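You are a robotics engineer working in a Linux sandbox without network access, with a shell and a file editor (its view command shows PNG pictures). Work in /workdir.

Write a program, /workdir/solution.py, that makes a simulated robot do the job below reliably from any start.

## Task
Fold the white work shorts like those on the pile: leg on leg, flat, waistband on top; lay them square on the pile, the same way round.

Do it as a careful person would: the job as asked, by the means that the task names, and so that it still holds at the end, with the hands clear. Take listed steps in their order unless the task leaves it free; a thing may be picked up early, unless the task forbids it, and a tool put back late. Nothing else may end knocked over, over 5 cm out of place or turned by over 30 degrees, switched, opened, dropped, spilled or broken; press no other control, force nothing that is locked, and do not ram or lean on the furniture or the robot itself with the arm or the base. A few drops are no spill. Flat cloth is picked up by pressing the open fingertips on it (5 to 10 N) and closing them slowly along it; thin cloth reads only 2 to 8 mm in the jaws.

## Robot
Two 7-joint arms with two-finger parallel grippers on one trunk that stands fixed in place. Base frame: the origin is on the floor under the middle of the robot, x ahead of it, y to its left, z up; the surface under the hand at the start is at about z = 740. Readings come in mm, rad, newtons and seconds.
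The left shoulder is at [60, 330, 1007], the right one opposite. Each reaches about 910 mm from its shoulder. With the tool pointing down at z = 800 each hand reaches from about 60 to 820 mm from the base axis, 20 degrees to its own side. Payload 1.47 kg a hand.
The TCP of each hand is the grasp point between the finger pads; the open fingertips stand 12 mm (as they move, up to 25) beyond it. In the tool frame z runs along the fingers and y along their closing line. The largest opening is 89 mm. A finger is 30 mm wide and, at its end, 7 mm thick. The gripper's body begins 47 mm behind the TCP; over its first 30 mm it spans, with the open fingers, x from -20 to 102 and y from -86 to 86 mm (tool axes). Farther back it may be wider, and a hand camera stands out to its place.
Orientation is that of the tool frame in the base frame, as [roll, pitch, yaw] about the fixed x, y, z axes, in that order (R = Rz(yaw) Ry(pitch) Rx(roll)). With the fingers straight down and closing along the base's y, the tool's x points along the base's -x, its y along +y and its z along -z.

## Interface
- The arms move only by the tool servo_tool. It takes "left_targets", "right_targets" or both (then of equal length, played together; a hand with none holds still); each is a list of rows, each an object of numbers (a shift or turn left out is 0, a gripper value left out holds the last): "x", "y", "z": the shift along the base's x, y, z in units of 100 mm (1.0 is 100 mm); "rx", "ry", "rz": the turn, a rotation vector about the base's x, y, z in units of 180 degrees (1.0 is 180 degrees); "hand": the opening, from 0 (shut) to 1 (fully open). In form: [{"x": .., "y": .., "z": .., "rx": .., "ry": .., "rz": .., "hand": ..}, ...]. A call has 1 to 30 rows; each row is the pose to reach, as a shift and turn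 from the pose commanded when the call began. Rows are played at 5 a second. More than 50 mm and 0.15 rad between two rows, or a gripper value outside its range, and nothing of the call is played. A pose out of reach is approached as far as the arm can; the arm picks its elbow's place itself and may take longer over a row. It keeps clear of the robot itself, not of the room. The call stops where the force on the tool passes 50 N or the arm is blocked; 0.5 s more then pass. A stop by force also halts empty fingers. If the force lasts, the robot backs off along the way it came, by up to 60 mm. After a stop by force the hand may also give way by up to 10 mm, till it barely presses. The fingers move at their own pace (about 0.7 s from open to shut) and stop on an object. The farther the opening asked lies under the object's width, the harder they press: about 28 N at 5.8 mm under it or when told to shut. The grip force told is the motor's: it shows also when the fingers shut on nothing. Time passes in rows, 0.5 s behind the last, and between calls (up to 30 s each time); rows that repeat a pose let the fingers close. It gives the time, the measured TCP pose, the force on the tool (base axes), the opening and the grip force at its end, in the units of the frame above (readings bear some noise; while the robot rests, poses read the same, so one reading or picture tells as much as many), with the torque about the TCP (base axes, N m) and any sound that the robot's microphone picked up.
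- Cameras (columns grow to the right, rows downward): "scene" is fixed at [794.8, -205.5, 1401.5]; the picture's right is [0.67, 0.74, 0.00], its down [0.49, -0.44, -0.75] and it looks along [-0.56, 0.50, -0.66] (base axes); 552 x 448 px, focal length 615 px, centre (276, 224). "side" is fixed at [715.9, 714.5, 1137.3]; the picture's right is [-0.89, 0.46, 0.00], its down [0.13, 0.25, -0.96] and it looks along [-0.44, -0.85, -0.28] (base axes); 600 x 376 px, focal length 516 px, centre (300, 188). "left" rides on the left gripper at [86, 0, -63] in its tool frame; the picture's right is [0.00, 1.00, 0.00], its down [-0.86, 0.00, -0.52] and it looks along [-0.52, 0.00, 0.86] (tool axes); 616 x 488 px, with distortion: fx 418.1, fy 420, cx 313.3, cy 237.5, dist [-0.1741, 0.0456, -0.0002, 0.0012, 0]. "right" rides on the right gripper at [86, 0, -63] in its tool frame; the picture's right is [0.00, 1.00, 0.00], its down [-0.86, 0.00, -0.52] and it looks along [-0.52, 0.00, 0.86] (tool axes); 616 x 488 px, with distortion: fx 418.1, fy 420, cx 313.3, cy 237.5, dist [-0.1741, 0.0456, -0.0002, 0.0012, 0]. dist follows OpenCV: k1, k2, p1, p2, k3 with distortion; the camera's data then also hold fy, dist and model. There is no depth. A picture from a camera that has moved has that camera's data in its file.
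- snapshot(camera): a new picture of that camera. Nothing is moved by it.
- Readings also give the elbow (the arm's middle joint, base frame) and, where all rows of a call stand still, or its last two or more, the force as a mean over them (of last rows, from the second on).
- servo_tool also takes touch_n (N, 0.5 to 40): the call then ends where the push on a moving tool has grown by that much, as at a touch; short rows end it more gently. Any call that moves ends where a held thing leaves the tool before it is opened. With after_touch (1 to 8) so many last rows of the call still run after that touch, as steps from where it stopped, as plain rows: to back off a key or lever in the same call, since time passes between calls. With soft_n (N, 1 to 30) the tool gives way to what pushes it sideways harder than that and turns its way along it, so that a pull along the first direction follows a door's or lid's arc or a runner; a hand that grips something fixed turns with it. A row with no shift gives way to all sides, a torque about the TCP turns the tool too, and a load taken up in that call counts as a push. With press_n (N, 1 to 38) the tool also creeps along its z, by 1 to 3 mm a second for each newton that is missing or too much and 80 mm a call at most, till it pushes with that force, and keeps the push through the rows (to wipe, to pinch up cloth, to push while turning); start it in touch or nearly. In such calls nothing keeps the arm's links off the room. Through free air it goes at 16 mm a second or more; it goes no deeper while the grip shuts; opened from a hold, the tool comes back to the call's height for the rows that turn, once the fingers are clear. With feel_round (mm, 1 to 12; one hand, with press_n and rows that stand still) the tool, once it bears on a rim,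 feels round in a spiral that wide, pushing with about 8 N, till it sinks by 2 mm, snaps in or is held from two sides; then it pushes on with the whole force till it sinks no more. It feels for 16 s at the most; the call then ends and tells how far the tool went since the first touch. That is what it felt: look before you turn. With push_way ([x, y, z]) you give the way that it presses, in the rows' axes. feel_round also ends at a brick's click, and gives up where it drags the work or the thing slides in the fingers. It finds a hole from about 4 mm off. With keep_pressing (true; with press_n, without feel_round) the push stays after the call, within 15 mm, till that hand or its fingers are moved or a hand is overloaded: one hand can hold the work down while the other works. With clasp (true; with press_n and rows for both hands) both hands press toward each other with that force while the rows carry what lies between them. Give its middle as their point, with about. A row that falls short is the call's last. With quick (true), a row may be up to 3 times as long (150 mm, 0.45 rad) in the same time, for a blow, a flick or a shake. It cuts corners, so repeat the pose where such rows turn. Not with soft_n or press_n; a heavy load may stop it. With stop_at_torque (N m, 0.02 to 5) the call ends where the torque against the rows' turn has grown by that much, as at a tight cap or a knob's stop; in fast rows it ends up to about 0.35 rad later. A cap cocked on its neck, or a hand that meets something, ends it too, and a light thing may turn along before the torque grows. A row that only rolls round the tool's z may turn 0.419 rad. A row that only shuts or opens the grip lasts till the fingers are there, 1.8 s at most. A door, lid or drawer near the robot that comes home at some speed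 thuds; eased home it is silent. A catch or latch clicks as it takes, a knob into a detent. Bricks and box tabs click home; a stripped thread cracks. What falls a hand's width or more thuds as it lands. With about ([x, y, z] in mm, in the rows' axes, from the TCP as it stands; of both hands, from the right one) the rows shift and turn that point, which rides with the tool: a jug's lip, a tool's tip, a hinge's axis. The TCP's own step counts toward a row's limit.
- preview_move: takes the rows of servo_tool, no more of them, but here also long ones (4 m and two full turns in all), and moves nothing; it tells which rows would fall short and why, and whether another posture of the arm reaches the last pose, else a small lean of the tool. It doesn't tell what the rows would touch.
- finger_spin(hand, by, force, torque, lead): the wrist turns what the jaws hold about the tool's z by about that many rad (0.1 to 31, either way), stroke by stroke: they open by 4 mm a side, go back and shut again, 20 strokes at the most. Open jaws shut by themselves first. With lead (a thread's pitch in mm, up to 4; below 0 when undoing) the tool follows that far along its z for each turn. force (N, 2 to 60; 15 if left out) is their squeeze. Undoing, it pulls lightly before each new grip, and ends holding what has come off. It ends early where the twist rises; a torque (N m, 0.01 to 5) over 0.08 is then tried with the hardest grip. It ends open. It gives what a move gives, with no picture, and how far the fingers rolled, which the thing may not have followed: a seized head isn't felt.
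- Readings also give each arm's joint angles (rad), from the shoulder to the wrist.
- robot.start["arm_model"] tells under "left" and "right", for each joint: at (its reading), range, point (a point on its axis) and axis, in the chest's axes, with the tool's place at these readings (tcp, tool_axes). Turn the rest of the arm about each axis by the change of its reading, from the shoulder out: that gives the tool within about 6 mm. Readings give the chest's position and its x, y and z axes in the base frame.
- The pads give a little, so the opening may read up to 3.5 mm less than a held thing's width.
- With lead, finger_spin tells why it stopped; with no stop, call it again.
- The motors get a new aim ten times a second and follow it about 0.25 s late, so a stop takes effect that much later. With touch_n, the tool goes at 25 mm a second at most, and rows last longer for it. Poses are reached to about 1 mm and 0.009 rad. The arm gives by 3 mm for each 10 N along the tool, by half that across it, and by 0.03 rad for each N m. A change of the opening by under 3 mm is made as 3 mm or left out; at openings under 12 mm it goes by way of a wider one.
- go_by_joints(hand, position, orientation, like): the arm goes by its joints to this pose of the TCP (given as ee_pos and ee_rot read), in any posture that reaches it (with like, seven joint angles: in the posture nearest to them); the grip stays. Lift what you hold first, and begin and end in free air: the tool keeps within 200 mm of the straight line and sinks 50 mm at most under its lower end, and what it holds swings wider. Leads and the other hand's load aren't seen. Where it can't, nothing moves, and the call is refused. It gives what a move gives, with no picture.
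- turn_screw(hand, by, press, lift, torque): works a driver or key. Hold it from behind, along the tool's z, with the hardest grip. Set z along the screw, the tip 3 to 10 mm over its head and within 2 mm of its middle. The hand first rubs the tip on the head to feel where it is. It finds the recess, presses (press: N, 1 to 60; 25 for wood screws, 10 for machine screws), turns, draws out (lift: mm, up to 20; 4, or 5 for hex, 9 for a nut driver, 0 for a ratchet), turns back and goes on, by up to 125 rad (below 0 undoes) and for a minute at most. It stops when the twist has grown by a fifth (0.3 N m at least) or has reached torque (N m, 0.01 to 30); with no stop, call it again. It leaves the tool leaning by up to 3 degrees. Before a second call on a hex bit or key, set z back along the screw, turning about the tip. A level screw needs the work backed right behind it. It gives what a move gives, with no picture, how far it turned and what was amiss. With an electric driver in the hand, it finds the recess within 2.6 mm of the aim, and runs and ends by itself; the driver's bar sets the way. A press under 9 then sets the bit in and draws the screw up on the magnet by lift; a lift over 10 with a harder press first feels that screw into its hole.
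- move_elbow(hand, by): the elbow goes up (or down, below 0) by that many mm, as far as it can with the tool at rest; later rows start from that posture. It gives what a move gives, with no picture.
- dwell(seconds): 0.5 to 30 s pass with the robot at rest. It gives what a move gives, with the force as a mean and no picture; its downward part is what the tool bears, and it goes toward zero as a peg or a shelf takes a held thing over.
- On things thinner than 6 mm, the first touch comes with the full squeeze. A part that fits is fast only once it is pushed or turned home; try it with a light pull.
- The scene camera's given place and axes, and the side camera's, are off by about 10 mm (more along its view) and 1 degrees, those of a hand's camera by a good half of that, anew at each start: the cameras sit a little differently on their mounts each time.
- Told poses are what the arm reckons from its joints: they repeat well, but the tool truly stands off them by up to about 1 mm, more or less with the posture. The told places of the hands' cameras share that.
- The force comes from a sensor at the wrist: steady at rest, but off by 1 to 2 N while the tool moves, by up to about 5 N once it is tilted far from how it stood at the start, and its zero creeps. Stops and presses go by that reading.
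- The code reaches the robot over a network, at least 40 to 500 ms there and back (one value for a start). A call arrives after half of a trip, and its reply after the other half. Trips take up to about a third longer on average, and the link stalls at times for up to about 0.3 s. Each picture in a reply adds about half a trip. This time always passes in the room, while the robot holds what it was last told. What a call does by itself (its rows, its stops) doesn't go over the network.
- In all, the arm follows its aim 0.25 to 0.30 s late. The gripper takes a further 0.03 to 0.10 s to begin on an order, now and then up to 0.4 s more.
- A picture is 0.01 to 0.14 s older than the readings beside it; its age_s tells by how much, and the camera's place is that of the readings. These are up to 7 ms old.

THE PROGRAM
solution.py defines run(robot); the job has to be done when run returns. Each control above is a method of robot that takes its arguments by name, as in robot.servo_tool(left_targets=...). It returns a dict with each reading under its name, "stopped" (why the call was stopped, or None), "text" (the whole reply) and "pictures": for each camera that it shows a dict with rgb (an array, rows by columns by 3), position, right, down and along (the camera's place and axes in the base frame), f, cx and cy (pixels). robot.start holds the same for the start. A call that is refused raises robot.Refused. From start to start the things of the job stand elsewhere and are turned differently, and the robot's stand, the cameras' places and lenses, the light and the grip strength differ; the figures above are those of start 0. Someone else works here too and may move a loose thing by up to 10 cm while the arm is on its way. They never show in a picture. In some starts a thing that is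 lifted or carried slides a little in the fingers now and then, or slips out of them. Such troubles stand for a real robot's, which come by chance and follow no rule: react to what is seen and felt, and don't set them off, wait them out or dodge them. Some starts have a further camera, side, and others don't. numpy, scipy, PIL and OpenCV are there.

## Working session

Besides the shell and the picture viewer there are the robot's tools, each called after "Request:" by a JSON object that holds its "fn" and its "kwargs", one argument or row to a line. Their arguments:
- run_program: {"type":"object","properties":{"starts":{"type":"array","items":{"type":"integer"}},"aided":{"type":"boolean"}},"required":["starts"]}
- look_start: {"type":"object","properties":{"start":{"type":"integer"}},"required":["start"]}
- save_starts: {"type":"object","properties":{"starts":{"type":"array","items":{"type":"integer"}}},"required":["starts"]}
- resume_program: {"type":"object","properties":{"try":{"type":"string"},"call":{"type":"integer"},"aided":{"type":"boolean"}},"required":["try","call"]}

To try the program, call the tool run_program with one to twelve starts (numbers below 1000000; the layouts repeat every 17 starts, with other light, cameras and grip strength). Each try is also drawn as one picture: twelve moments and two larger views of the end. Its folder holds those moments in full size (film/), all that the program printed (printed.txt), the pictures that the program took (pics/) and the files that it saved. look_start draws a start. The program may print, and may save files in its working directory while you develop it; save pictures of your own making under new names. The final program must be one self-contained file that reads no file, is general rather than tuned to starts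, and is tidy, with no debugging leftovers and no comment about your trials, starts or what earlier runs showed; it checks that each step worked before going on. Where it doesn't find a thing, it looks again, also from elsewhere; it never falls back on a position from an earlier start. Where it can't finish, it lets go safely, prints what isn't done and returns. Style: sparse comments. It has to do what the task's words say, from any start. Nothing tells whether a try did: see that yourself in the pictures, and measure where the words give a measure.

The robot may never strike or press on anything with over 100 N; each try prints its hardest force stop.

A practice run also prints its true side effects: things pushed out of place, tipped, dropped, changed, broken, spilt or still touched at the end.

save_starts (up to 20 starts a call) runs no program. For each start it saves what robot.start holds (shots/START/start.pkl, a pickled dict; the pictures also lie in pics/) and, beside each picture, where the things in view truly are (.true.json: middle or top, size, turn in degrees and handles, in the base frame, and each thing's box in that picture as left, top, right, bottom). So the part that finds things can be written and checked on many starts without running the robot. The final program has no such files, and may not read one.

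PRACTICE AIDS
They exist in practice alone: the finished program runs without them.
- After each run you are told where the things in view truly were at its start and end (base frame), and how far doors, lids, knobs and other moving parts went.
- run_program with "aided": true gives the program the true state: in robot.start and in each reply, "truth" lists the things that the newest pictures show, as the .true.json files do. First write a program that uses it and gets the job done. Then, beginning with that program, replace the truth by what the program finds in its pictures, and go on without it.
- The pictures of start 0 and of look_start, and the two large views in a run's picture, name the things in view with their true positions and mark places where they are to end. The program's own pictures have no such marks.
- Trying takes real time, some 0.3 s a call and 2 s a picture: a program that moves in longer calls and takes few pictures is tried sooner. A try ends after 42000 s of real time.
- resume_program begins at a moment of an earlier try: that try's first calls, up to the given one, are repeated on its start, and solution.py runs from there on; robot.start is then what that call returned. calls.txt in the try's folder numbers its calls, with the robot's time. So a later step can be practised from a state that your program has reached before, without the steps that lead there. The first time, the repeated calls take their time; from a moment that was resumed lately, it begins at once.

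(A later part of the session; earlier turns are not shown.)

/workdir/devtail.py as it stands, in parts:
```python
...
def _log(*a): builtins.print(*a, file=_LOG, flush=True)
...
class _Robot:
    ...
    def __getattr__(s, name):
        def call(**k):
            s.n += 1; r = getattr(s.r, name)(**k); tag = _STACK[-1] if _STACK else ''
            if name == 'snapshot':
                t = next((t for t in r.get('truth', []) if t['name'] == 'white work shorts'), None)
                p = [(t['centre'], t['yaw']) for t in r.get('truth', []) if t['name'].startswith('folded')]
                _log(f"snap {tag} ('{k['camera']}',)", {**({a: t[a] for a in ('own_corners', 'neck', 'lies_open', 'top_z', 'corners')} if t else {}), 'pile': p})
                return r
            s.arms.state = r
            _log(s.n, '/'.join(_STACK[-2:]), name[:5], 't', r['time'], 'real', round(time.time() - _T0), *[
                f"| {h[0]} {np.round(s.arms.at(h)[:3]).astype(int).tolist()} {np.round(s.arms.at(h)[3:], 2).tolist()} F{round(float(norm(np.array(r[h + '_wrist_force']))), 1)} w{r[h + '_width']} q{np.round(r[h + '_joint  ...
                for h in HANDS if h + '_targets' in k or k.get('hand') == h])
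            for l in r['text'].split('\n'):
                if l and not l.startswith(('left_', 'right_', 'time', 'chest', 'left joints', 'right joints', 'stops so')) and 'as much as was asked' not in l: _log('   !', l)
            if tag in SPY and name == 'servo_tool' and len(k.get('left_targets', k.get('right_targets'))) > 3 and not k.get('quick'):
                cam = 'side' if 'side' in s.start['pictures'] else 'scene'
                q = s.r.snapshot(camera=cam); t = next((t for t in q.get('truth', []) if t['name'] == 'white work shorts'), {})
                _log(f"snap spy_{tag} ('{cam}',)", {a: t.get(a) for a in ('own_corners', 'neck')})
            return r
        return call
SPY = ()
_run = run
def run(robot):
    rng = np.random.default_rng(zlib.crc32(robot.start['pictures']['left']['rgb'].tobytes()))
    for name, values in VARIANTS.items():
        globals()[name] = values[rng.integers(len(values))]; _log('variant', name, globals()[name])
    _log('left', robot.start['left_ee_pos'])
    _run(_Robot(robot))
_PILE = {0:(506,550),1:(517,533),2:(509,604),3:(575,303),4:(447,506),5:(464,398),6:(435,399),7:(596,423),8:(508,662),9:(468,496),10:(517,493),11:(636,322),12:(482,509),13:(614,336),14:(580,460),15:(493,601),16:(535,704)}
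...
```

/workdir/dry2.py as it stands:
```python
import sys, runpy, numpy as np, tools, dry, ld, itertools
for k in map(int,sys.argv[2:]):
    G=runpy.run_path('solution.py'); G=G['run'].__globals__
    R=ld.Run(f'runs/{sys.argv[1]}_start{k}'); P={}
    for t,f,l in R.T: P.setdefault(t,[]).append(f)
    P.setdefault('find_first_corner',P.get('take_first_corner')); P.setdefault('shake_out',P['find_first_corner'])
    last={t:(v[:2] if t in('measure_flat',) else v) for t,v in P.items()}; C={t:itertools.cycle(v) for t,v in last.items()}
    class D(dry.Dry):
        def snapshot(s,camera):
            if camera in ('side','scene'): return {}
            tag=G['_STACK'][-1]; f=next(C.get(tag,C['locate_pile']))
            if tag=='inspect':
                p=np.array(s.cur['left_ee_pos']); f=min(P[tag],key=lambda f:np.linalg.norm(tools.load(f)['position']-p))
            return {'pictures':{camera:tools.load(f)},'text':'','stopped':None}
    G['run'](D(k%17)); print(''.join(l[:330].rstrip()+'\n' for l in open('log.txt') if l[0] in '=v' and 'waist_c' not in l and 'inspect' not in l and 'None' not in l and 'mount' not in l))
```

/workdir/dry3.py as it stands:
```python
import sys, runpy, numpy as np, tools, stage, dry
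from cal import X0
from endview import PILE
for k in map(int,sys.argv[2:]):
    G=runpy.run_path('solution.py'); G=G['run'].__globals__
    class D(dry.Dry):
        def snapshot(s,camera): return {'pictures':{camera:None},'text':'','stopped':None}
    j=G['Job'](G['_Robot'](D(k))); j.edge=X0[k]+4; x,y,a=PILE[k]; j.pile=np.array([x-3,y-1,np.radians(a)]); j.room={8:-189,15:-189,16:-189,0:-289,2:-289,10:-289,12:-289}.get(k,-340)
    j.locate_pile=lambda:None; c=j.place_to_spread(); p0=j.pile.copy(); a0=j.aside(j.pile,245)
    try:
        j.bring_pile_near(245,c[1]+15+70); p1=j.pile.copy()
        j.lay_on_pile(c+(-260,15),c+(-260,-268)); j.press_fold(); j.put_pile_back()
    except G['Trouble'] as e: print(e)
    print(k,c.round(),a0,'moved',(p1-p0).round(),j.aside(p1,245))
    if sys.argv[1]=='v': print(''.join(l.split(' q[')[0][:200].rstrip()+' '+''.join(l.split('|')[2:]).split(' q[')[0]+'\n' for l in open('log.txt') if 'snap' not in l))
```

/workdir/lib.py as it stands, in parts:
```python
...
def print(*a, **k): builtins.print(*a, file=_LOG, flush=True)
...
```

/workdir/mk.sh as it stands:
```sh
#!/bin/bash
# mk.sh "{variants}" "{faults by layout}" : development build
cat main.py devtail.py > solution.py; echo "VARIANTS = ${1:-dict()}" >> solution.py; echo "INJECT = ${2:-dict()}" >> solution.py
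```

```bash
cd /workdir && sed -n 340,575p main.py
```

```text
                         for r in rows[first:first + 30]]
                hand = {} if opening is None else {'hand': opening}
                targets[h + '_targets'] = [dict(zip(('x', 'y', 'z', 'rx', 'ry', 'rz'), s.tolist()), **hand) for s in steps]
            try:
                self.state = self.robot.servo_tool(**targets, **options)
            except self.robot.Refused:
                return False
            if self.state['stopped']:
                return False
        return True

    def carry(self, *goals, **options):
        done = self.move(*goals, **options)
        if not all(self.holds(h) for h in goals[-1]):
            raise Trouble('the cloth slipped out of the fingers')
        if not done or any(norm((self.at(h) - p)[:3]) > 25 for h, p in goals[-1].items()):
            raise Trouble('an arm did not get through')

    def by_joints(self, h, p):
        try:
            self.state = self.robot.go_by_joints(hand=h, position=p[:3].tolist(), like=[0, -.3, 0, 1.9, 0, 1.3, 0],
                                                 orientation=orient(p).as_euler('xyz').tolist())
        except self.robot.Refused:
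            self.move({h: p}, step=120, quick=True)

    def travel(self, goal, opening=1):
        """With empty hands through free air."""
        self.move(goal, goal, step=120, quick=True, opening=opening)
        for h, p in goal.items():
            if norm((self.at(h) - p)[:3]) > 12:
                self.by_joints(h, hold(h, p[:2], max(p[2], 950), p[3], p[4:]) if p[2] < 950 else p)
                self.move({h: p}, step=120, quick=True)

    def grip(self, hands, opening, **options):
        self.state = self.robot.servo_tool(**{h + '_targets': [{'hand': opening}] for h in hands}, **options)

    def pinch(self, goal, opening=.55, surface=TABLE):
        """Presses the open fingertips on the cloth and shuts them; True if each hand has cloth."""
        def at(z):
            return {h: np.r_[p[:2], surface + z, p[3:]] for h, p in goal.items()}

        self.travel({h: hold(h, p[:2], surface + 130, p[3], p[4:]) for h, p in goal.items()}, opening)
        self.move(at(70), at(46), step=60, quick=True)
        if any(norm((self.at(h) - p)[:3]) > 12 for h, p in at(46).items()):
            raise Trouble('the cloth is out of reach')
        for h in goal:
            self.move({h: at(10)[h]}, step=5, touch_n=4)
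        self.grip(goal, 0, press_n=7)
        return all(self.holds(h) for h in goal)

    def release(self, ways, opening=.45):
        """Opens these hands and draws each off, first a little along its way."""
        self.grip(ways, opening)
        now = {h: (self.tip(h), self.at(h)) for h in ways}
        self.move(*[{h: hold(h, t[:2] + np.multiply(ways[h], off), t[2] + up, p[3], p[4:], 645) for h, (t, p) in now.items()}
                    for off, up in ((22, 28), (28, 110))])

    def picture(self, h):
        return View(self.robot.snapshot(camera=h)['pictures'][h], self.mount[h])

    def look(self, h, xy, height, yaw=None, alone=True):
        goal = {k: parked(k) for k in HANDS if alone}
        goal[h] = eye(h, xy, height, bearing(h, xy) if yaw is None else yaw)
        self.travel(goal)
        return self.picture(h)


class Job:
    def __init__(self, robot):
        self.arms = Arms(robot)
        self.edge = self.room = self.pile = self.home = self.shorts = self.held_at = None

    def survey(self):
        """Finds the table's edge, the pile, the shorts and the free room, and calibrates the cameras."""
        arms, pictures = self.arms, {h: [] for h in HANDS}

        def both(left, right):
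            arms.travel({'left': eye('left', *left), 'right': eye('right', *right)})
            for h in HANDS:
                pictures[h].append(arms.picture(h).data)

        for h in HANDS:
            arms.by_joints(h, parked(h))
        both((np.array([500., 420]), 600, 0), (np.array([500., -180]), 600, 0))
        self.edge = table_edge([View(pictures[h][0]) for h in HANDS])
        middle = self.edge + 260
        both((np.array([middle, 480]), 420, -.9), (np.array([middle, -250]), 400, .9))
        both((np.array([middle, 330]), 480, .7), (np.array([middle, -450]), 500, -.4))
        arms.mount = {h: mount_error(pictures[h], self.edge) for h in HANDS}
        views = [View(p, arms.mount[h]) for h in HANDS for p in pictures[h]]
        self.edge = table_edge(views[::3])
        self.pile = max((find_pile(v, self.edge) for v in views[::3]), key=lambda f: f[1])[0]
        self.locate_pile()
        if not self.locate_shorts(views[::3]):
            raise Trouble('the shorts were not found')
        things = [o for o in self.outlines(views[3::2], 100)
                  if o[:, 1].mean() < self.shorts[1] - 230 and self.edge < o[:, 0].mean() < self.edge + 540]
        self.room = max([o[:, 1].max() + 30 for o in things] + [-620])

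    def locate_pile(self):
        spots = [] if self.pile is None else [self.pile]
        for spot in spots + [np.array([self.edge + 280, y, 0]) for y in (600, 300, 0)]:
            place, fit = find_pile(self.arms.look('left', spot[:2], 520, spot[2]), self.edge)
            if fit > .5 and norm(place[:2] - spot[:2]) > 40:
                place, fit = find_pile(self.arms.look('left', place[:2], 520, place[2]), self.edge)
            if fit > .8:
                self.pile = place
                return
        raise Trouble('the pile was not found')

    def locate_shorts(self, views=()):
        """True if the shorts lie on the table."""
        def largest(views):
            seen = [(cv2.contourArea(o.astype(np.float32)), o.mean(0)) for o in self.outlines(views)]
            seen = [s for s in seen if s[1][1] < self.pile[1] + 100 and s[1][0] > self.edge]
            return max(seen, key=lambda s: s[0], default=(0, None))

        area, self.shorts = largest(views)
        for h, y in (('left', 100), ('right', -250), ('left', 400)):
            if area < 25000:
                area, self.shorts = largest([self.arms.look(h, np.array([self.edge + 280, y]), 600, 0)])
        return area >= 25000

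    def pile_outline(self):
        return self.pile[:2] + FOLDED @ axes(self.pile[2])

    def outlines(self, views, least=3000, z=TABLE + 8, with_pile=False):
        """Outlines of white things, counter-clockwise, a point for each mm."""
        origin = np.array([self.edge - 50, -850])
        spots = origin + grid(np.arange(TABLE_DEPTH + 50), np.arange(1850))
        seen = np.zeros(spots.shape[:2])
        for view in views:
            mask = view.cloth(self.edge)
            if not with_pile:
                pile = view.pixels(resample(self.pile_outline(), 20), PILE_TOP - 8).astype(np.int32)
                mask &= 1 - cv2.dilate(cv2.fillPoly(np.zeros_like(mask), [pile], 1), disk(25))
            seen = np.maximum(seen, view.sample(mask, spots, z))
        contours = cv2.findContours((seen > .4).astype(np.uint8), cv2.RETR_EXTERNAL, cv2.CHAIN_APPROX_NONE)[0]
        return [resample(origin + gaussian_filter1d(c[:, 0, ::-1] * 1., 1, axis=0, mode='wrap'), 1)
                for c in contours if cv2.contourArea(c) > least]

    def outline(self, views, near, **options):
        seen = self.outlines(views, **options)
        if not seen:
            raise Trouble('the shorts are not in view')
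        return max(seen, key=lambda o: cv2.pointPolygonTest(o.astype(np.float32), tuple(map(float, near)), True))

    def place_to_spread(self):
        """Middle of the waistband of the spread shorts."""
        low, high = self.room + 320, self.pile_outline()[:, 1].min() - 320
        return np.array([max(730, self.edge + 500), np.clip(0, low, high) if low < high else (low + high) / 2])

    def take(self, h, xy, along, inward, yaw=None, **options):
        other = HANDS[h == 'left']
        if not self.arms.holds(other) and norm((self.arms.at(other) - parked(other))[:3]) > 20:
            self.arms.travel({other: parked(other)})
        for deeper in (0, 7, 14):
            if self.arms.pinch({h: jaws(h, xy + deeper * inward, along, yaw)}, **options):
                return
            self.arms.release({h: -inward})
        raise Trouble('the fingers got no cloth')

    def inspect(self, tip):
        view = self.arms.look('left', tip, 290)
        return [c for c in waist_corners(view, self.outline([view], tip)) if norm(c[1] - tip) < 25]

    def find_first_corner(self):
        for _ in range(3):
            view = self.arms.look('left', self.shorts, 520)
            outline = self.outline([view], self.shorts)
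            moved, self.shorts = norm(outline.mean(0) - self.shorts), outline.mean(0)
            if moved < 60:
                break
        tips = []
        for _, tip, _, _ in waist_corners(view, outline):
            if all(norm(tip - t) > 10 for t in tips) and norm(tip - SHOULDER['left']) < 850:
                tips.append(tip)
        seen = [c for tip in tips[:3] for c in self.inspect(tip)]
        best = max(seen, key=lambda c: c[0], default=[0])
        again = self.inspect(best[1]) if best[0] > .22 else []
        return again[0][1:] if again and again[0][0] > .12 else None

    def take_first_corner(self, tip, band, seam):
        """Returns the yaw at which the held waistband runs off to the right."""
        facing, inward = bearing('left', tip), unit(band + seam)
        for spot, ridge in ((tip + 9 * band + 9 * seam, band), (tip + 9 * inward, unit(band - seam))):
            turn = wrap(-np.pi / 2 - ang(ridge))
            off = wrap(np.pi / 2 - turn - facing)
            yaw = facing + (off if abs(off) < 2.1 else wrap(off, np.pi))
            if span('left', jaws('left', spot, left_of(ridge), yaw)) < 640:
                break
        self.take('left', spot, left_of(ridge), left_of(ridge) * np.sign(left_of(ridge) @ seam), yaw)
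        return wrap(self.arms.at('left')[3] + turn)

    def place_to_hang(self):
        return np.array([max(300, self.edge + 20), max(self.room + 130, self.place_to_spread()[1] - 220, -230)])

    def trail(self, path, way, yaw):
        """Hangs the shorts from the left hand and trails them over the table, by (ahead, aside, z, lean)."""
        arms, start = self.arms, self.place_to_hang()
        if arms.tip('left')[2] < 840:
            arms.carry({'left': hold('left', arms.tip('left')[:2], 870, arms.at('left')[3])})
        arms.carry(*[{'left': hold('left', start + (a, b) @ way, z, yaw, -lean * way[0], 622)}
                     for a, b, z, lean in [(0, 0, 1395, 0)] + path])

    def throw_down(self):
        arms, start = self.arms, self.place_to_hang()
        way = axes(np.arcsin(np.clip((self.pile_outline()[:, 1].min() - 60 - start[1]) / 620, .5, .88)))
        self.trail([(300, 0, 1080, 0), (620, 0, 780, 0)], way, .3)
        self.shorts, self.held_at = start + 330 * way[0], arms.tip('left')[:2]
        arms.release({'left': way[0]})

    def shake_out(self):
        """Trails the shorts by their most outlying tip, which brings other corners to light."""
        outline = self.outline([self.arms.look('left', self.shorts, 600)], self.shorts)
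        score = norm(outline - (outline.mean(0) if self.held_at is None else self.held_at))
        i = np.argmax(score - 3 * np.maximum(norm(outline - SHOULDER['left']) - 800, 0))
        inward = left_of(unit(outline[(i + 25) % len(outline)] - outline[i - 25]))
        self.take('left', outline[i] + 3 * inward, inward, inward)
        self.throw_down()

    def loosen(self):
        """Trails the shorts by their top layer, so that whatever is doubled falls open."""
        spot, surface = self.pile[:2] + (10, 0) @ axes(self.pile[2]), PILE_TOP
        if self.locate_shorts():
            outline = self.outline([self.arms.look('left', self.shorts, 600)], self.shorts)
            spots = (outline[::20] + np.multiply.outer((.2, .4, .6, 1), outline.mean(0) - outline[::20])).reshape(-1, 2)
            depth = np.array([cv2.pointPolygonTest(outline.astype(np.float32), tuple(s), True) for s in spots])
            spot, surface = spots[np.argmax(np.minimum(depth, 55) + norm(spots - outline.mean(0)) / 20)], TABLE
        across = left_of(vec(bearing('left', spot)))
        for opening in NIP:
            if self.arms.pinch({'left': jaws('left', spot, across)}, opening, surface):
                return self.throw_down()
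            self.arms.release({'left': (0, 0)})
        raise Trouble('the fingers got no cloth')
```

```bash
cd /workdir && cat dry.py && cat ld.py && cat ev.py && ls runs | tail -30 && nproc
```

```text
"""kinematics-only stand-in for the robot: catches coding errors and bad rows"""
import pickle, json, glob, sys, runpy, copy, numpy as np
from scipy.spatial.transform import Rotation as Rot
class Refused(Exception): pass
class Dry:
    Refused=Refused
    def __init__(s,k):
        s.start=pickle.load(open(f'/workdir/shots/{k}/start.pkl','rb'))
        s.truth=[t for f in glob.glob(f'/workdir/shots/{k}/pics/*.true.json') for t in json.load(open(f))['things']]
        s.start['truth']=s.truth; s.cur={a:b for a,b in s.start.items() if a not in('pictures',)}; s.cur['text']=''
    def out(s): return copy.deepcopy(s.cur)
    def servo_tool(s,**kw):
        n=0
        for h in ('left','right'):
            rows=kw.get(h+'_targets')
            if not rows: continue
            assert len(rows)<=30; assert n in(0,len(rows)); n=len(rows)
            m=3 if kw.get('quick') else 1
            p0=np.array(s.cur[h+'_ee_pos']); R0=Rot.from_euler('xyz',s.cur[h+'_ee_rot']); p,R=p0,R0
            for r in rows:
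                q=p0+100*np.array([r.get(a,0) for a in 'xyz']); Q=Rot.from_rotvec(np.pi*np.array([r.get('r'+a,0) for a in 'xyz']))*R0
                assert np.linalg.norm(q-p)<=50*m and (Q*R.inv()).magnitude()<=.15*m,(np.linalg.norm(q-p),(Q*R.inv()).magnitude())
                p,R=q,Q
                if 'hand' in r: assert 0<=r['hand']<=1; s.cur[h+'_width']=max(3,89*r['hand'])
            s.cur[h+'_ee_pos']=p.tolist(); s.cur[h+'_ee_rot']=R.as_euler('xyz').tolist()
        s.cur['time']=round(s.cur['time']+n*.2+.8,1); return s.out()
    def go_by_joints(s,hand,position,orientation,like=None):
        s.cur[hand+'_ee_pos']=position; s.cur[hand+'_ee_rot']=orientation; return s.out()
    def dwell(s,seconds): return s.out()
    def snapshot(s,camera): return {'truth':s.truth,'pictures':{camera:s.start['pictures'][camera]},'text':'','stopped':None}
if __name__=='__main__':
    for k in sys.argv[1:]: runpy.run_path('/workdir/solution.py')['run'](Dry(int(k)))
import re, ast, json, numpy as np, cv2, stage, tools
from main import *
class Run:
    def __init__(s,r):
        s.r=r; s.k=int(r.split('start')[-1]); s.log=open(r+'/log.txt').read(); s.T=stage.tagged(r)
        m=[np.array(ast.literal_eval(x)) for x in re.findall(r'= mount_error (.*)',s.log)]
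        s.mount=dict(zip(HANDS,m)); s.job=j=Job.__new__(Job)
        j.edge=float(re.findall(r'= table_edge (.*)',s.log)[1]); j.pile=np.array(ast.literal_eval(re.findall(r'= find_pile (.*)',s.log)[2])[0])
        s.var=' '.join(re.findall(r'variant (.*)',s.log))
    def views(s,tags):
        out=[]
        for t,f,l in s.T:
            if t in tags.split('|'):
                v=View(tools.load(f),s.mount['left' if 'left' in f else 'right']); v.file=f; v.truth=ast.literal_eval(l[l.index('{'):]); v.tag=t; out.append(v)
        return out
def runs(n): return [Run(r) for r in stage.runs_of(n)]
def patch(views,origin,ax,xs,ys,z=748,norm_=True):
    P=origin+grid(xs,ys)@np.array(ax); out=np.zeros(P.shape[:2]+(3,),np.uint8); best=np.full(P.shape[:2],1e9)
    for v in views:
        uv=v.pixels(P,z).astype(np.float32); im=cv2.remap(v.data['rgb'],uv[...,0],uv[...,1],cv2.INTER_CUBIC)
        if norm_: im=np.clip(im*(225/np.percentile(v.data['rgb'],99)),0,255).astype(np.uint8)
        c=np.hypot(uv[...,0]-308,uv[...,1]-200)+1e4*(v.sample(v.clear(),P,z)<.5); k=c<best; out[k]=im[k]; best=np.minimum(best,c)
    return out
def label(im,t): cv2.putText(im,t,(4,14),0,.45,(255,0,255),1); return im
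import sys
from ld import *
# packet in the true frame of the pile's top pair; argv: run, which overhang looks (first|last|all)
ims=[]
for R in runs(sys.argv[1]):
    vs=R.views('overhang')
    if not vs: continue
    pick={'first':vs[:1],'last':vs[-1:],'all':vs}[sys.argv[2]]
    for v in pick:
        P=None
        for u in R.views('locate_pile|overhang'):
            if u.truth.get('pile'): P=u.truth['pile']
            if u.file==v.file: break
        c,a=max(P,key=lambda p:p[0][2]); A=axes(np.radians(a+90)); res=1.; S=210
        im=patch([v],np.array(c[:2]),A,np.arange(S-20,-S+20,-res),np.arange(S,-S,-res),788)
        px=lambda b,a:(int((S-b)/res),int((S-20-a)/res))
        for m,col in ((0,(0,255,0)),(15,(255,255,0)),(-25,(0,200,255))): cv2.rectangle(im,px(158.5+m,139+m),px(-158.5-m,-139-m),col,1)
        ims.append(label(im,f"{R.k}({R.k%17}) {R.var[-26:]} top {v.truth.get('top_z')}"))
tools.save('pics/s1.png',tools.grid(ims,4,ims[0].shape[1],ims[0].shape[0]))
008_start16
008_start2
008_start3
008_start6
008_start7
008_start8
009_start0
009_start1
009_start11
009_start13
009_start14
009_start15
009_start16
009_start2
009_start3
009_start6
009_start7
009_start8
010_start17
010_start18
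010_start19
010_start20
010_start21
010_start22
010_start25
010_start26
010_start27
010_start28
010_start32
010_start33
2
```

```bash
cd /workdir && sed -i 's/j.press_fold()/j.pat_down()/' dry3.py && ./mk.sh "dict()" "{13:'half',14:'pile',0:'drop',4:'hang',9:'half'}" && time python3 dry2.py 010 17 20 26 2>&1 | cut -c1-220
```

```text
= table_edge 198.0
= table_edge 194.0
= find_pile [[503.91, 545.25, 0.08], 0.96]
= find_pile [[511.5, 132.18, -0.39], 0.29]
= find_pile [[503.84, 548.65, 0.08], 0.97]
= locate_shorts True
variant FAULT drop
= find_first_corner [[591.88, 146.46], [-0.83, -0.56], [-0.51, 0.86]]
= take_first_corner 1.57
= take_second_corner -1.57
= lay_flat {left: [730.0, 229.6], right: [730.0, -174.4]}
= measure_flat {waist: {left: [731.18, 213.61], right: [737.13, -171.51]}, frame: [[1.0, 0.02], [-0.02, 1.0]], top: [734.15, 21.05], hem: {left: [272.54, 249.73], right: [277.21, -259.07]}, lack: {left: 9.46, right: 11.4
= measure_flat {waist: {left: [731.18, 213.61], right: [737.13, -171.51]}, frame: [[1.0, 0.02], [-0.02, 1.0]], top: [734.15, 21.05], hem: {left: [272.54, 249.73], right: [277.21, -259.07]}, lack: {left: 9.46, right: 11.4
= smooth_leg {waist: {left: [731.18, 213.61], right: [737.13, -171.51]}, frame: [[1.0, 0.02], [-0.02, 1.0]], top: [734.15, 21.05], hem: {left: [272.54, 249.73], right: [277.21, -259.07]}, lack: {left: 9.46, right: 11.44}
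= spread {waist: {left: [731.18, 213.61], right: [737.13, -171.51]}, frame: [[1.0, 0.02], [-0.02, 1.0]], top: [734.15, 21.05], hem: {left: [272.54, 249.73], right: [277.21, -259.07]}, lack: {left: 9.46, right: 11.44}}
= fold_leg_on_leg [501.34, -122.56]
= measure_half [[494.0, 0.11], [477.34, -284.0]]
= find_pile [[505.52, 548.94, 0.07], 1.0]
= INJECTED drop
= overhang [10.0, 3.86, 8.03, 2.52]

Not done: the shorts did not lie flat.
= table_edge 252.0
= table_edge 246.0
= find_pile [[571.55, 303.85, -0.16], 0.85]
= find_pile [[579.61, -171.18, -0.34], 0.26]
= find_pile [[573.34, 301.83, -0.17], 0.99]
= locate_shorts True
= find_first_corner [[652.53, -161.19], [-0.74, -0.68], [-0.57, 0.82]]
= take_first_corner -1.57
= take_second_corner -1.57
= lay_flat {left: [746.0, 30.27], right: [746.0, -373.73]}
= measure_flat {waist: {left: [745.87, 1.12], right: [743.82, -357.48]}, frame: [[1.0, -0.01], [0.01, 1.0]], top: [744.84, -178.18], hem: {left: [279.41, 79.38], right: [281.52, -417.74]}, lack: {left: 7.35, right: 32.07
= measure_flat {waist: {left: [745.87, 1.12], right: [743.82, -357.48]}, frame: [[1.0, -0.01], [0.01, 1.0]], top: [744.84, -178.18], hem: {left: [279.41, 79.38], right: [281.52, -417.74]}, lack: {left: 7.35, right: 32.07
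= smooth_leg {waist: {left: [745.87, 1.12], right: [743.82, -357.48]}, frame: [[1.0, -0.01], [0.01, 1.0]], top: [744.84, -178.18], hem: {left: [279.41, 79.38], right: [281.52, -417.74]}, lack: {left: 7.35, right: 32.07}}
= take_first_corner 1.57
= take_second_corner -1.57
= lay_flat {left: [746.0, 30.27], right: [746.0, -373.73]}
= measure_flat {waist: {left: [745.87, 1.12], right: [743.82, -357.48]}, frame: [[1.0, -0.01], [0.01, 1.0]], top: [744.84, -178.18], hem: {left: [279.41, 79.38], right: [281.52, -417.74]}, lack: {left: 7.35, right: 32.07
= measure_flat {waist: {left: [745.87, 1.12], right: [743.82, -357.48]}, frame: [[1.0, -0.01], [0.01, 1.0]], top: [744.84, -178.18], hem: {left: [279.41, 79.38], right: [281.52, -417.74]}, lack: {left: 7.35, right: 32.07
= smooth_leg {waist: {left: [745.87, 1.12], right: [743.82, -357.48]}, frame: [[1.0, -0.01], [0.01, 1.0]], top: [744.84, -178.18], hem: {left: [279.41, 79.38], right: [281.52, -417.74]}, lack: {left: 7.35, right: 32.07}}
= take_first_corner 1.57
= take_second_corner -1.57
= lay_flat {left: [746.0, 30.27], right: [746.0, -373.73]}
= measure_flat {waist: {left: [745.87, 1.12], right: [743.82, -357.48]}, frame: [[1.0, -0.01], [0.01, 1.0]], top: [744.84, -178.18], hem: {left: [279.41, 79.38], right: [281.52, -417.74]}, lack: {left: 7.35, right: 32.07
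= measure_flat {waist: {left: [745.87, 1.12], right: [743.82, -357.48]}, frame: [[1.0, -0.01], [0.01, 1.0]], top: [744.84, -178.18], hem: {left: [279.41, 79.38], right: [281.52, -417.74]}, lack: {left: 7.35, right: 32.07
= smooth_leg {waist: {left: [745.87, 1.12], right: [743.82, -357.48]}, frame: [[1.0, -0.01], [0.01, 1.0]], top: [744.84, -178.18], hem: {left: [279.41, 79.38], right: [281.52, -417.74]}, lack: {left: 7.35, right: 32.07}}
= take_first_corner 1.57
= take_second_corner -1.57
= lay_flat {left: [746.0, 30.27], right: [746.0, -373.73]}
= measure_flat {waist: {left: [745.87, 1.12], right: [743.82, -357.48]}, frame: [[1.0, -0.01], [0.01, 1.0]], top: [744.84, -178.18], hem: {left: [279.41, 79.38], right: [281.52, -417.74]}, lack: {left: 7.35, right: 32.07
= measure_flat {waist: {left: [745.87, 1.12], right: [743.82, -357.48]}, frame: [[1.0, -0.01], [0.01, 1.0]], top: [744.84, -178.18], hem: {left: [279.41, 79.38], right: [281.52, -417.74]}, lack: {left: 7.35, right: 32.07
= smooth_leg {waist: {left: [745.87, 1.12], right: [743.82, -357.48]}, frame: [[1.0, -0.01], [0.01, 1.0]], top: [744.84, -178.18], hem: {left: [279.41, 79.38], right: [281.52, -417.74]}, lack: {left: 7.35, right: 32.07}}
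= take_first_corner 1.57
= take_second_corner -1.57
= lay_flat {left: [746.0, 30.27], right: [746.0, -373.73]}
= measure_flat {waist: {left: [745.87, 1.12], right: [743.82, -357.48]}, frame: [[1.0, -0.01], [0.01, 1.0]], top: [744.84, -178.18], hem: {left: [279.41, 79.38], right: [281.52, -417.74]}, lack: {left: 7.35, right: 32.07
= measure_flat {waist: {left: [745.87, 1.12], right: [743.82, -357.48]}, frame: [[1.0, -0.01], [0.01, 1.0]], top: [744.84, -178.18], hem: {left: [279.41, 79.38], right: [281.52, -417.74]}, lack: {left: 7.35, right: 32.07
= smooth_leg {waist: {left: [745.87, 1.12], right: [743.82, -357.48]}, frame: [[1.0, -0.01], [0.01, 1.0]], top: [744.84, -178.18], hem: {left: [279.41, 79.38], right: [281.52, -417.74]}, lack: {left: 7.35, right: 32.07}}
= take_first_corner 1.57
= take_second_corner -1.57
= lay_flat {left: [746.0, 30.27], right: [746.0, -373.73]}
= measure_flat {waist: {left: [745.87, 1.12], right: [743.82, -357.48]}, frame: [[1.0, -0.01], [0.01, 1.0]], top: [744.84, -178.18], hem: {left: [279.41, 79.38], right: [281.52, -417.74]}, lack: {left: 7.35, right: 32.07
= measure_flat {waist: {left: [745.87, 1.12], right: [743.82, -357.48]}, frame: [[1.0, -0.01], [0.01, 1.0]], top: [744.84, -178.18], hem: {left: [279.41, 79.38], right: [281.52, -417.74]}, lack: {left: 7.35, right: 32.07
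= smooth_leg {waist: {left: [745.87, 1.12], right: [743.82, -357.48]}, frame: [[1.0, -0.01], [0.01, 1.0]], top: [744.84, -178.18], hem: {left: [279.41, 79.38], right: [281.52, -417.74]}, lack: {left: 7.35, right: 32.07}}
= TROUBLE spread the shorts did not lie flat
= TROUBLE fold the shorts did not lie flat
= locate_shorts False
= find_first_corner [[652.53, -161.19], [-0.74, -0.68], [-0.57, 0.82]]
= take_first_corner -1.57
= take_second_corner -1.57
= lay_flat {left: [746.0, 30.27], right: [746.0, -373.73]}
= measure_flat {waist: {left: [745.87, 1.12], right: [743.82, -357.48]}, frame: [[1.0, -0.01], [0.01, 1.0]], top: [744.84, -178.18], hem: {left: [279.41, 79.38], right: [281.52, -417.74]}, lack: {left: 7.35, right: 32.07
= measure_flat {waist: {left: [745.87, 1.12], right: [743.82, -357.48]}, frame: [[1.0, -0.01], [0.01, 1.0]], top: [744.84, -178.18], hem: {left: [279.41, 79.38], right: [281.52, -417.74]}, lack: {left: 7.35, right: 32.07
= smooth_leg {waist: {left: [745.87, 1.12], right: [743.82, -357.48]}, frame: [[1.0, -0.01], [0.01, 1.0]], top: [744.84, -178.18], hem: {left: [279.41, 79.38], right: [281.52, -417.74]}, lack: {left: 7.35, right: 32.07}}
= take_first_corner 1.57
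= take_second_corner -1.57
= lay_flat {left: [746.0, 30.27], right: [746.0, -373.73]}
= measure_flat {waist: {left: [745.87, 1.12], right: [743.82, -357.48]}, frame: [[1.0, -0.01], [0.01, 1.0]], top: [744.84, -178.18], hem: {left: [279.41, 79.38], right: [281.52, -417.74]}, lack: {left: 7.35, right: 32.07
= measure_flat {waist: {left: [745.87, 1.12], right: [743.82, -357.48]}, frame: [[1.0, -0.01], [0.01, 1.0]], top: [744.84, -178.18], hem: {left: [279.41, 79.38], right: [281.52, -417.74]}, lack: {left: 7.35, right: 32.07
= smooth_leg {waist: {left: [745.87, 1.12], right: [743.82, -357.48]}, frame: [[1.0, -0.01], [0.01, 1.0]], top: [744.84, -178.18], hem: {left: [279.41, 79.38], right: [281.52, -417.74]}, lack: {left: 7.35, right: 32.07}}
= take_first_corner 1.57
= take_second_corner -1.57
= lay_flat {left: [746.0, 30.27], right: [746.0, -373.73]}
= measure_flat {waist: {left: [745.87, 1.12], right: [743.82, -357.48]}, frame: [[1.0, -0.01], [0.01, 1.0]], top: [744.84, -178.18], hem: {left: [279.41, 79.38], right: [281.52, -417.74]}, lack: {left: 7.35, right: 32.07
= measure_flat {waist: {left: [745.87, 1.12], right: [743.82, -357.48]}, frame: [[1.0, -0.01], [0.01, 1.0]], top: [744.84, -178.18], hem: {left: [279.41, 79.38], right: [281.52, -417.74]}, lack: {left: 7.35, right: 32.07
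= smooth_leg {waist: {left: [745.87, 1.12], right: [743.82, -357.48]}, frame: [[1.0, -0.01], [0.01, 1.0]], top: [744.84, -178.18], hem: {left: [279.41, 79.38], right: [281.52, -417.74]}, lack: {left: 7.35, right: 32.07}}
= take_first_corner 1.57
= take_second_corner -1.57
= lay_flat {left: [746.0, 30.27], right: [746.0, -373.73]}
= measure_flat {waist: {left: [745.87, 1.12], right: [743.82, -357.48]}, frame: [[1.0, -0.01], [0.01, 1.0]], top: [744.84, -178.18], hem: {left: [279.41, 79.38], right: [281.52, -417.74]}, lack: {left: 7.35, right: 32.07
= measure_flat {waist: {left: [745.87, 1.12], right: [743.82, -357.48]}, frame: [[1.0, -0.01], [0.01, 1.0]], top: [744.84, -178.18], hem: {left: [279.41, 79.38], right: [281.52, -417.74]}, lack: {left: 7.35, right: 32.07
= smooth_leg {waist: {left: [745.87, 1.12], right: [743.82, -357.48]}, frame: [[1.0, -0.01], [0.01, 1.0]], top: [744.84, -178.18], hem: {left: [279.41, 79.38], right: [281.52, -417.74]}, lack: {left: 7.35, right: 32.07}}
= take_first_corner 1.57
= take_second_corner -1.57
= lay_flat {left: [746.0, 30.27], right: [746.0, -373.73]}
= measure_flat {waist: {left: [745.87, 1.12], right: [743.82, -357.48]}, frame: [[1.0, -0.01], [0.01, 1.0]], top: [744.84, -178.18], hem: {left: [279.41, 79.38], right: [281.52, -417.74]}, lack: {left: 7.35, right: 32.07
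= measure_flat {waist: {left: [745.87, 1.12], right: [743.82, -357.48]}, frame: [[1.0, -0.01], [0.01, 1.0]], top: [744.84, -178.18], hem: {left: [279.41, 79.38], right: [281.52, -417.74]}, lack: {left: 7.35, right: 32.07
= smooth_leg {waist: {left: [745.87, 1.12], right: [743.82, -357.48]}, frame: [[1.0, -0.01], [0.01, 1.0]], top: [744.84, -178.18], hem: {left: [279.41, 79.38], right: [281.52, -417.74]}, lack: {left: 7.35, right: 32.07}}
= take_first_corner 1.57
= take_second_corner -1.57
= lay_flat {left: [746.0, 30.27], right: [746.0, -373.73]}
= measure_flat {waist: {left: [745.87, 1.12], right: [743.82, -357.48]}, frame: [[1.0, -0.01], [0.01, 1.0]], top: [744.84, -178.18], hem: {left: [279.41, 79.38], right: [281.52, -417.74]}, lack: {left: 7.35, right: 32.07
= measure_flat {waist: {left: [745.87, 1.12], right: [743.82, -357.48]}, frame: [[1.0, -0.01], [0.01, 1.0]], top: [744.84, -178.18], hem: {left: [279.41, 79.38], right: [281.52, -417.74]}, lack: {left: 7.35, right: 32.07
= smooth_leg {waist: {left: [745.87, 1.12], right: [743.82, -357.48]}, frame: [[1.0, -0.01], [0.01, 1.0]], top: [744.84, -178.18], hem: {left: [279.41, 79.38], right: [281.52, -417.74]}, lack: {left: 7.35, right: 32.07}}
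= TROUBLE spread the shorts did not lie flat
= TROUBLE fold the shorts did not lie flat
= locate_shorts False
= find_first_corner [[652.53, -161.19], [-0.74, -0.68], [-0.57, 0.82]]
= take_first_corner -1.57
= take_second_corner -1.57
= lay_flat {left: [746.0, 30.27], right: [746.0, -373.73]}
= measure_flat {waist: {left: [745.87, 1.12], right: [743.82, -357.48]}, frame: [[1.0, -0.01], [0.01, 1.0]], top: [744.84, -178.18], hem: {left: [279.41, 79.38], right: [281.52, -417.74]}, lack: {left: 7.35, right: 32.07
= measure_flat {waist: {left: [745.87, 1.12], right: [743.82, -357.48]}, frame: [[1.0, -0.01], [0.01, 1.0]], top: [744.84, -178.18], hem: {left: [279.41, 79.38], right: [281.52, -417.74]}, lack: {left: 7.35, right: 32.07
= smooth_leg {waist: {left: [745.87, 1.12], right: [743.82, -357.48]}, frame: [[1.0, -0.01], [0.01, 1.0]], top: [744.84, -178.18], hem: {left: [279.41, 79.38], right: [281.52, -417.74]}, lack: {left: 7.35, right: 32.07}}
= take_first_corner 1.57
= take_second_corner -1.57
= lay_flat {left: [746.0, 30.27], right: [746.0, -373.73]}
= measure_flat {waist: {left: [745.87, 1.12], right: [743.82, -357.48]}, frame: [[1.0, -0.01], [0.01, 1.0]], top: [744.84, -178.18], hem: {left: [279.41, 79.38], right: [281.52, -417.74]}, lack: {left: 7.35, right: 32.07
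= measure_flat {waist: {left: [745.87, 1.12], right: [743.82, -357.48]}, frame: [[1.0, -0.01], [0.01, 1.0]], top: [744.84, -178.18], hem: {left: [279.41, 79.38], right: [281.52, -417.74]}, lack: {left: 7.35, right: 32.07
= smooth_leg {waist: {left: [745.87, 1.12], right: [743.82, -357.48]}, frame: [[1.0, -0.01], [0.01, 1.0]], top: [744.84, -178.18], hem: {left: [279.41, 79.38], right: [281.52, -417.74]}, lack: {left: 7.35, right: 32.07}}
= take_first_corner 1.57
= take_second_corner -1.57
= lay_flat {left: [746.0, 30.27], right: [746.0, -373.73]}
= measure_flat {waist: {left: [745.87, 1.12], right: [743.82, -357.48]}, frame: [[1.0, -0.01], [0.01, 1.0]], top: [744.84, -178.18], hem: {left: [279.41, 79.38], right: [281.52, -417.74]}, lack: {left: 7.35, right: 32.07
= measure_flat {waist: {left: [745.87, 1.12], right: [743.82, -357.48]}, frame: [[1.0, -0.01], [0.01, 1.0]], top: [744.84, -178.18], hem: {left: [279.41, 79.38], right: [281.52, -417.74]}, lack: {left: 7.35, right: 32.07
= smooth_leg {waist: {left: [745.87, 1.12], right: [743.82, -357.48]}, frame: [[1.0, -0.01], [0.01, 1.0]], top: [744.84, -178.18], hem: {left: [279.41, 79.38], right: [281.52, -417.74]}, lack: {left: 7.35, right: 32.07}}
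= take_first_corner 1.57
= take_second_corner -1.57
= lay_flat {left: [746.0, 30.27], right: [746.0, -373.73]}
= measure_flat {waist: {left: [745.87, 1.12], right: [743.82, -357.48]}, frame: [[1.0, -0.01], [0.01, 1.0]], top: [744.84, -178.18], hem: {left: [279.41, 79.38], right: [281.52, -417.74]}, lack: {left: 7.35, right: 32.07
= measure_flat {waist: {left: [745.87, 1.12], right: [743.82, -357.48]}, frame: [[1.0, -0.01], [0.01, 1.0]], top: [744.84, -178.18], hem: {left: [279.41, 79.38], right: [281.52, -417.74]}, lack: {left: 7.35, right: 32.07
= smooth_leg {waist: {left: [745.87, 1.12], right: [743.82, -357.48]}, frame: [[1.0, -0.01], [0.01, 1.0]], top: [744.84, -178.18], hem: {left: [279.41, 79.38], right: [281.52, -417.74]}, lack: {left: 7.35, right: 32.07}}
= take_first_corner 1.57
= take_second_corner -1.57
= lay_flat {left: [746.0, 30.27], right: [746.0, -373.73]}
= measure_flat {waist: {left: [745.87, 1.12], right: [743.82, -357.48]}, frame: [[1.0, -0.01], [0.01, 1.0]], top: [744.84, -178.18], hem: {left: [279.41, 79.38], right: [281.52, -417.74]}, lack: {left: 7.35, right: 32.07
= measure_flat {waist: {left: [745.87, 1.12], right: [743.82, -357.48]}, frame: [[1.0, -0.01], [0.01, 1.0]], top: [744.84, -178.18], hem: {left: [279.41, 79.38], right: [281.52, -417.74]}, lack: {left: 7.35, right: 32.07
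= smooth_leg {waist: {left: [745.87, 1.12], right: [743.82, -357.48]}, frame: [[1.0, -0.01], [0.01, 1.0]], top: [744.84, -178.18], hem: {left: [279.41, 79.38], right: [281.52, -417.74]}, lack: {left: 7.35, right: 32.07}}
= take_first_corner 1.57
= take_second_corner -1.57
= lay_flat {left: [746.0, 30.27], right: [746.0, -373.73]}
= measure_flat {waist: {left: [745.87, 1.12], right: [743.82, -357.48]}, frame: [[1.0, -0.01], [0.01, 1.0]], top: [744.84, -178.18], hem: {left: [279.41, 79.38], right: [281.52, -417.74]}, lack: {left: 7.35, right: 32.07
= measure_flat {waist: {left: [745.87, 1.12], right: [743.82, -357.48]}, frame: [[1.0, -0.01], [0.01, 1.0]], top: [744.84, -178.18], hem: {left: [279.41, 79.38], right: [281.52, -417.74]}, lack: {left: 7.35, right: 32.07
= smooth_leg {waist: {left: [745.87, 1.12], right: [743.82, -357.48]}, frame: [[1.0, -0.01], [0.01, 1.0]], top: [744.84, -178.18], hem: {left: [279.41, 79.38], right: [281.52, -417.74]}, lack: {left: 7.35, right: 32.07}}
= TROUBLE spread the shorts did not lie flat
= TROUBLE fold the shorts did not lie flat

= table_edge 200.0
= table_edge 192.0
= find_pile [[465.82, 491.53, 0.36], 0.98]
= find_pile [[437.11, 43.01, -0.47], 0.31]
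= find_pile [[465.84, 493.4, 0.35], 1.0]
= locate_shorts True
variant FAULT half
= find_first_corner [[513.23, 40.04], [-0.87, -0.5], [-0.39, 0.92]]
= take_first_corner 1.57
= take_second_corner -1.57
= lay_flat {left: [730.0, 202.0], right: [730.0, -202.0]}
= measure_flat {waist: {left: [728.96, 185.92], right: [734.79, -194.34]}, frame: [[1.0, 0.02], [-0.02, 1.0]], top: [731.88, -4.21], hem: {left: [268.07, 228.4], right: [268.3, -276.52]}, lack: {left: 4.12, right: 1.97}}
= measure_flat {waist: {left: [728.96, 185.92], right: [734.79, -194.34]}, frame: [[1.0, 0.02], [-0.02, 1.0]], top: [731.88, -4.21], hem: {left: [268.07, 228.4], right: [268.3, -276.52]}, lack: {left: 4.12, right: 1.97}}
= smooth_leg {waist: {left: [728.96, 185.92], right: [734.79, -194.34]}, frame: [[1.0, 0.02], [-0.02, 1.0]], top: [731.88, -4.21], hem: {left: [268.07, 228.4], right: [268.3, -276.52]}, lack: {left: 4.12, right: 1.97}}
= spread {waist: {left: [728.96, 185.92], right: [734.79, -194.34]}, frame: [[1.0, 0.02], [-0.02, 1.0]], top: [731.88, -4.21], hem: {left: [268.07, 228.4], right: [268.3, -276.52]}, lack: {left: 4.12, right: 1.97}}
= fold_leg_on_leg [499.05, -147.8]
= measure_half [[496.86, -20.82], [492.46, -301.86]]
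= INJECTED half
= TROUBLE fold injected
= locate_shorts False
= find_first_corner [[513.23, 40.04], [-0.87, -0.5], [-0.39, 0.92]]
= take_first_corner 1.57
= take_second_corner -1.57
= lay_flat {left: [730.0, 202.0], right: [730.0, -202.0]}
= measure_flat {waist: {left: [728.96, 185.92], right: [734.79, -194.34]}, frame: [[1.0, 0.02], [-0.02, 1.0]], top: [731.88, -4.21], hem: {left: [268.07, 228.4], right: [268.3, -276.52]}, lack: {left: 4.12, right: 1.97}}
= measure_flat {waist: {left: [728.96, 185.92], right: [734.79, -194.34]}, frame: [[1.0, 0.02], [-0.02, 1.0]], top: [731.88, -4.21], hem: {left: [268.07, 228.4], right: [268.3, -276.52]}, lack: {left: 4.12, right: 1.97}}
= smooth_leg {waist: {left: [728.96, 185.92], right: [734.79, -194.34]}, frame: [[1.0, 0.02], [-0.02, 1.0]], top: [731.88, -4.21], hem: {left: [268.07, 228.4], right: [268.3, -276.52]}, lack: {left: 4.12, right: 1.97}}
= spread {waist: {left: [728.96, 185.92], right: [734.79, -194.34]}, frame: [[1.0, 0.02], [-0.02, 1.0]], top: [731.88, -4.21], hem: {left: [268.07, 228.4], right: [268.3, -276.52]}, lack: {left: 4.12, right: 1.97}}
= fold_leg_on_leg [499.05, -147.8]
= measure_half [[496.86, -20.82], [492.46, -301.86]]
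= find_pile [[465.84, 493.4, 0.35], 1.0]
= overhang [15.81, 16.85, 7.35, 4.93]

real	0m39.672s
user	0m53.615s
sys	0m3.761s
```

```bash
cd /workdir && python3 - <<'E'
s=open('devtail.py').read()
s=s.replace("""            s.n += 1; r = getattr""","""            if time.time() - _T0 > LIMIT: raise TimeoutError
            s.n += 1; r = getattr""")
s=s.replace("""    _run(_Robot(robot))""","""    try: _run(_Robot(robot))
    except TimeoutError: _log('= TIMEOUT'); builtins.print('dev time limit')""")
s=s.replace("SPY = ()","SPY = (); LIMIT = 10500")
open('devtail.py','w').write(s)
E
./mk.sh "dict()" "{13:'half',14:'pile',0:'drop',4:'hang',9:'half'}" && python3 dry2.py 010 17 2>&1 | cut -c1-100 | tail -4; python3 dry3.py q 7 8 16 2>&1 | tail -5
```

```text
= find_pile [[505.52, 548.94, 0.07], 1.0]
= INJECTED drop
= overhang [10.0, 3.86, 8.03, 2.52]

    return View(self.robot.snapshot(camera=h)['pictures'][h], self.mount[h])
  File "solution.py", line 127, in __init__
    told = np.c_[data['right'], data['down'], data['along']]
                 ~~~~^^^^^^^^^
TypeError: 'NoneType' object is not subscriptable
```

```bash
cd /workdir && sed -i "s/j.locate_pile=lambda:None;/j.locate_pile=lambda:None; j.arms.picture=lambda h:None; G['find_pile']=lambda v,e:(None,0);/" dry3.py && python3 dry3.py q 1 2 7 8 15 16 2>&1 | tail -8
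```

```text
1 [730.   0.] [190 170  70   0   0   0] moved [  -3. -160.    0.] [0 0 0 0 0 0]
2 [744.  31.] [40 30 20 20 20 20] moved [-21. -56.   0.] [0 0 0 0 0 0]
7 [744. -37.] [160 130  10   0   0   0] moved [  -5. -120.    0.] [0 0 0 0 0 0]
8 [730. 131.] [200 200 200 170 100  60] moved [  14. -280.    0.] [0 0 0 0 0 0]
15 [744. 131.] [110 100  60  20   0   0] moved [ -18. -119.    0.] [0 0 0 0 0 0]
16 [794. 131.] [200 200 200 200 160 120] moved [  -1. -320.    0.] [10  0  0  0  0  0]
```

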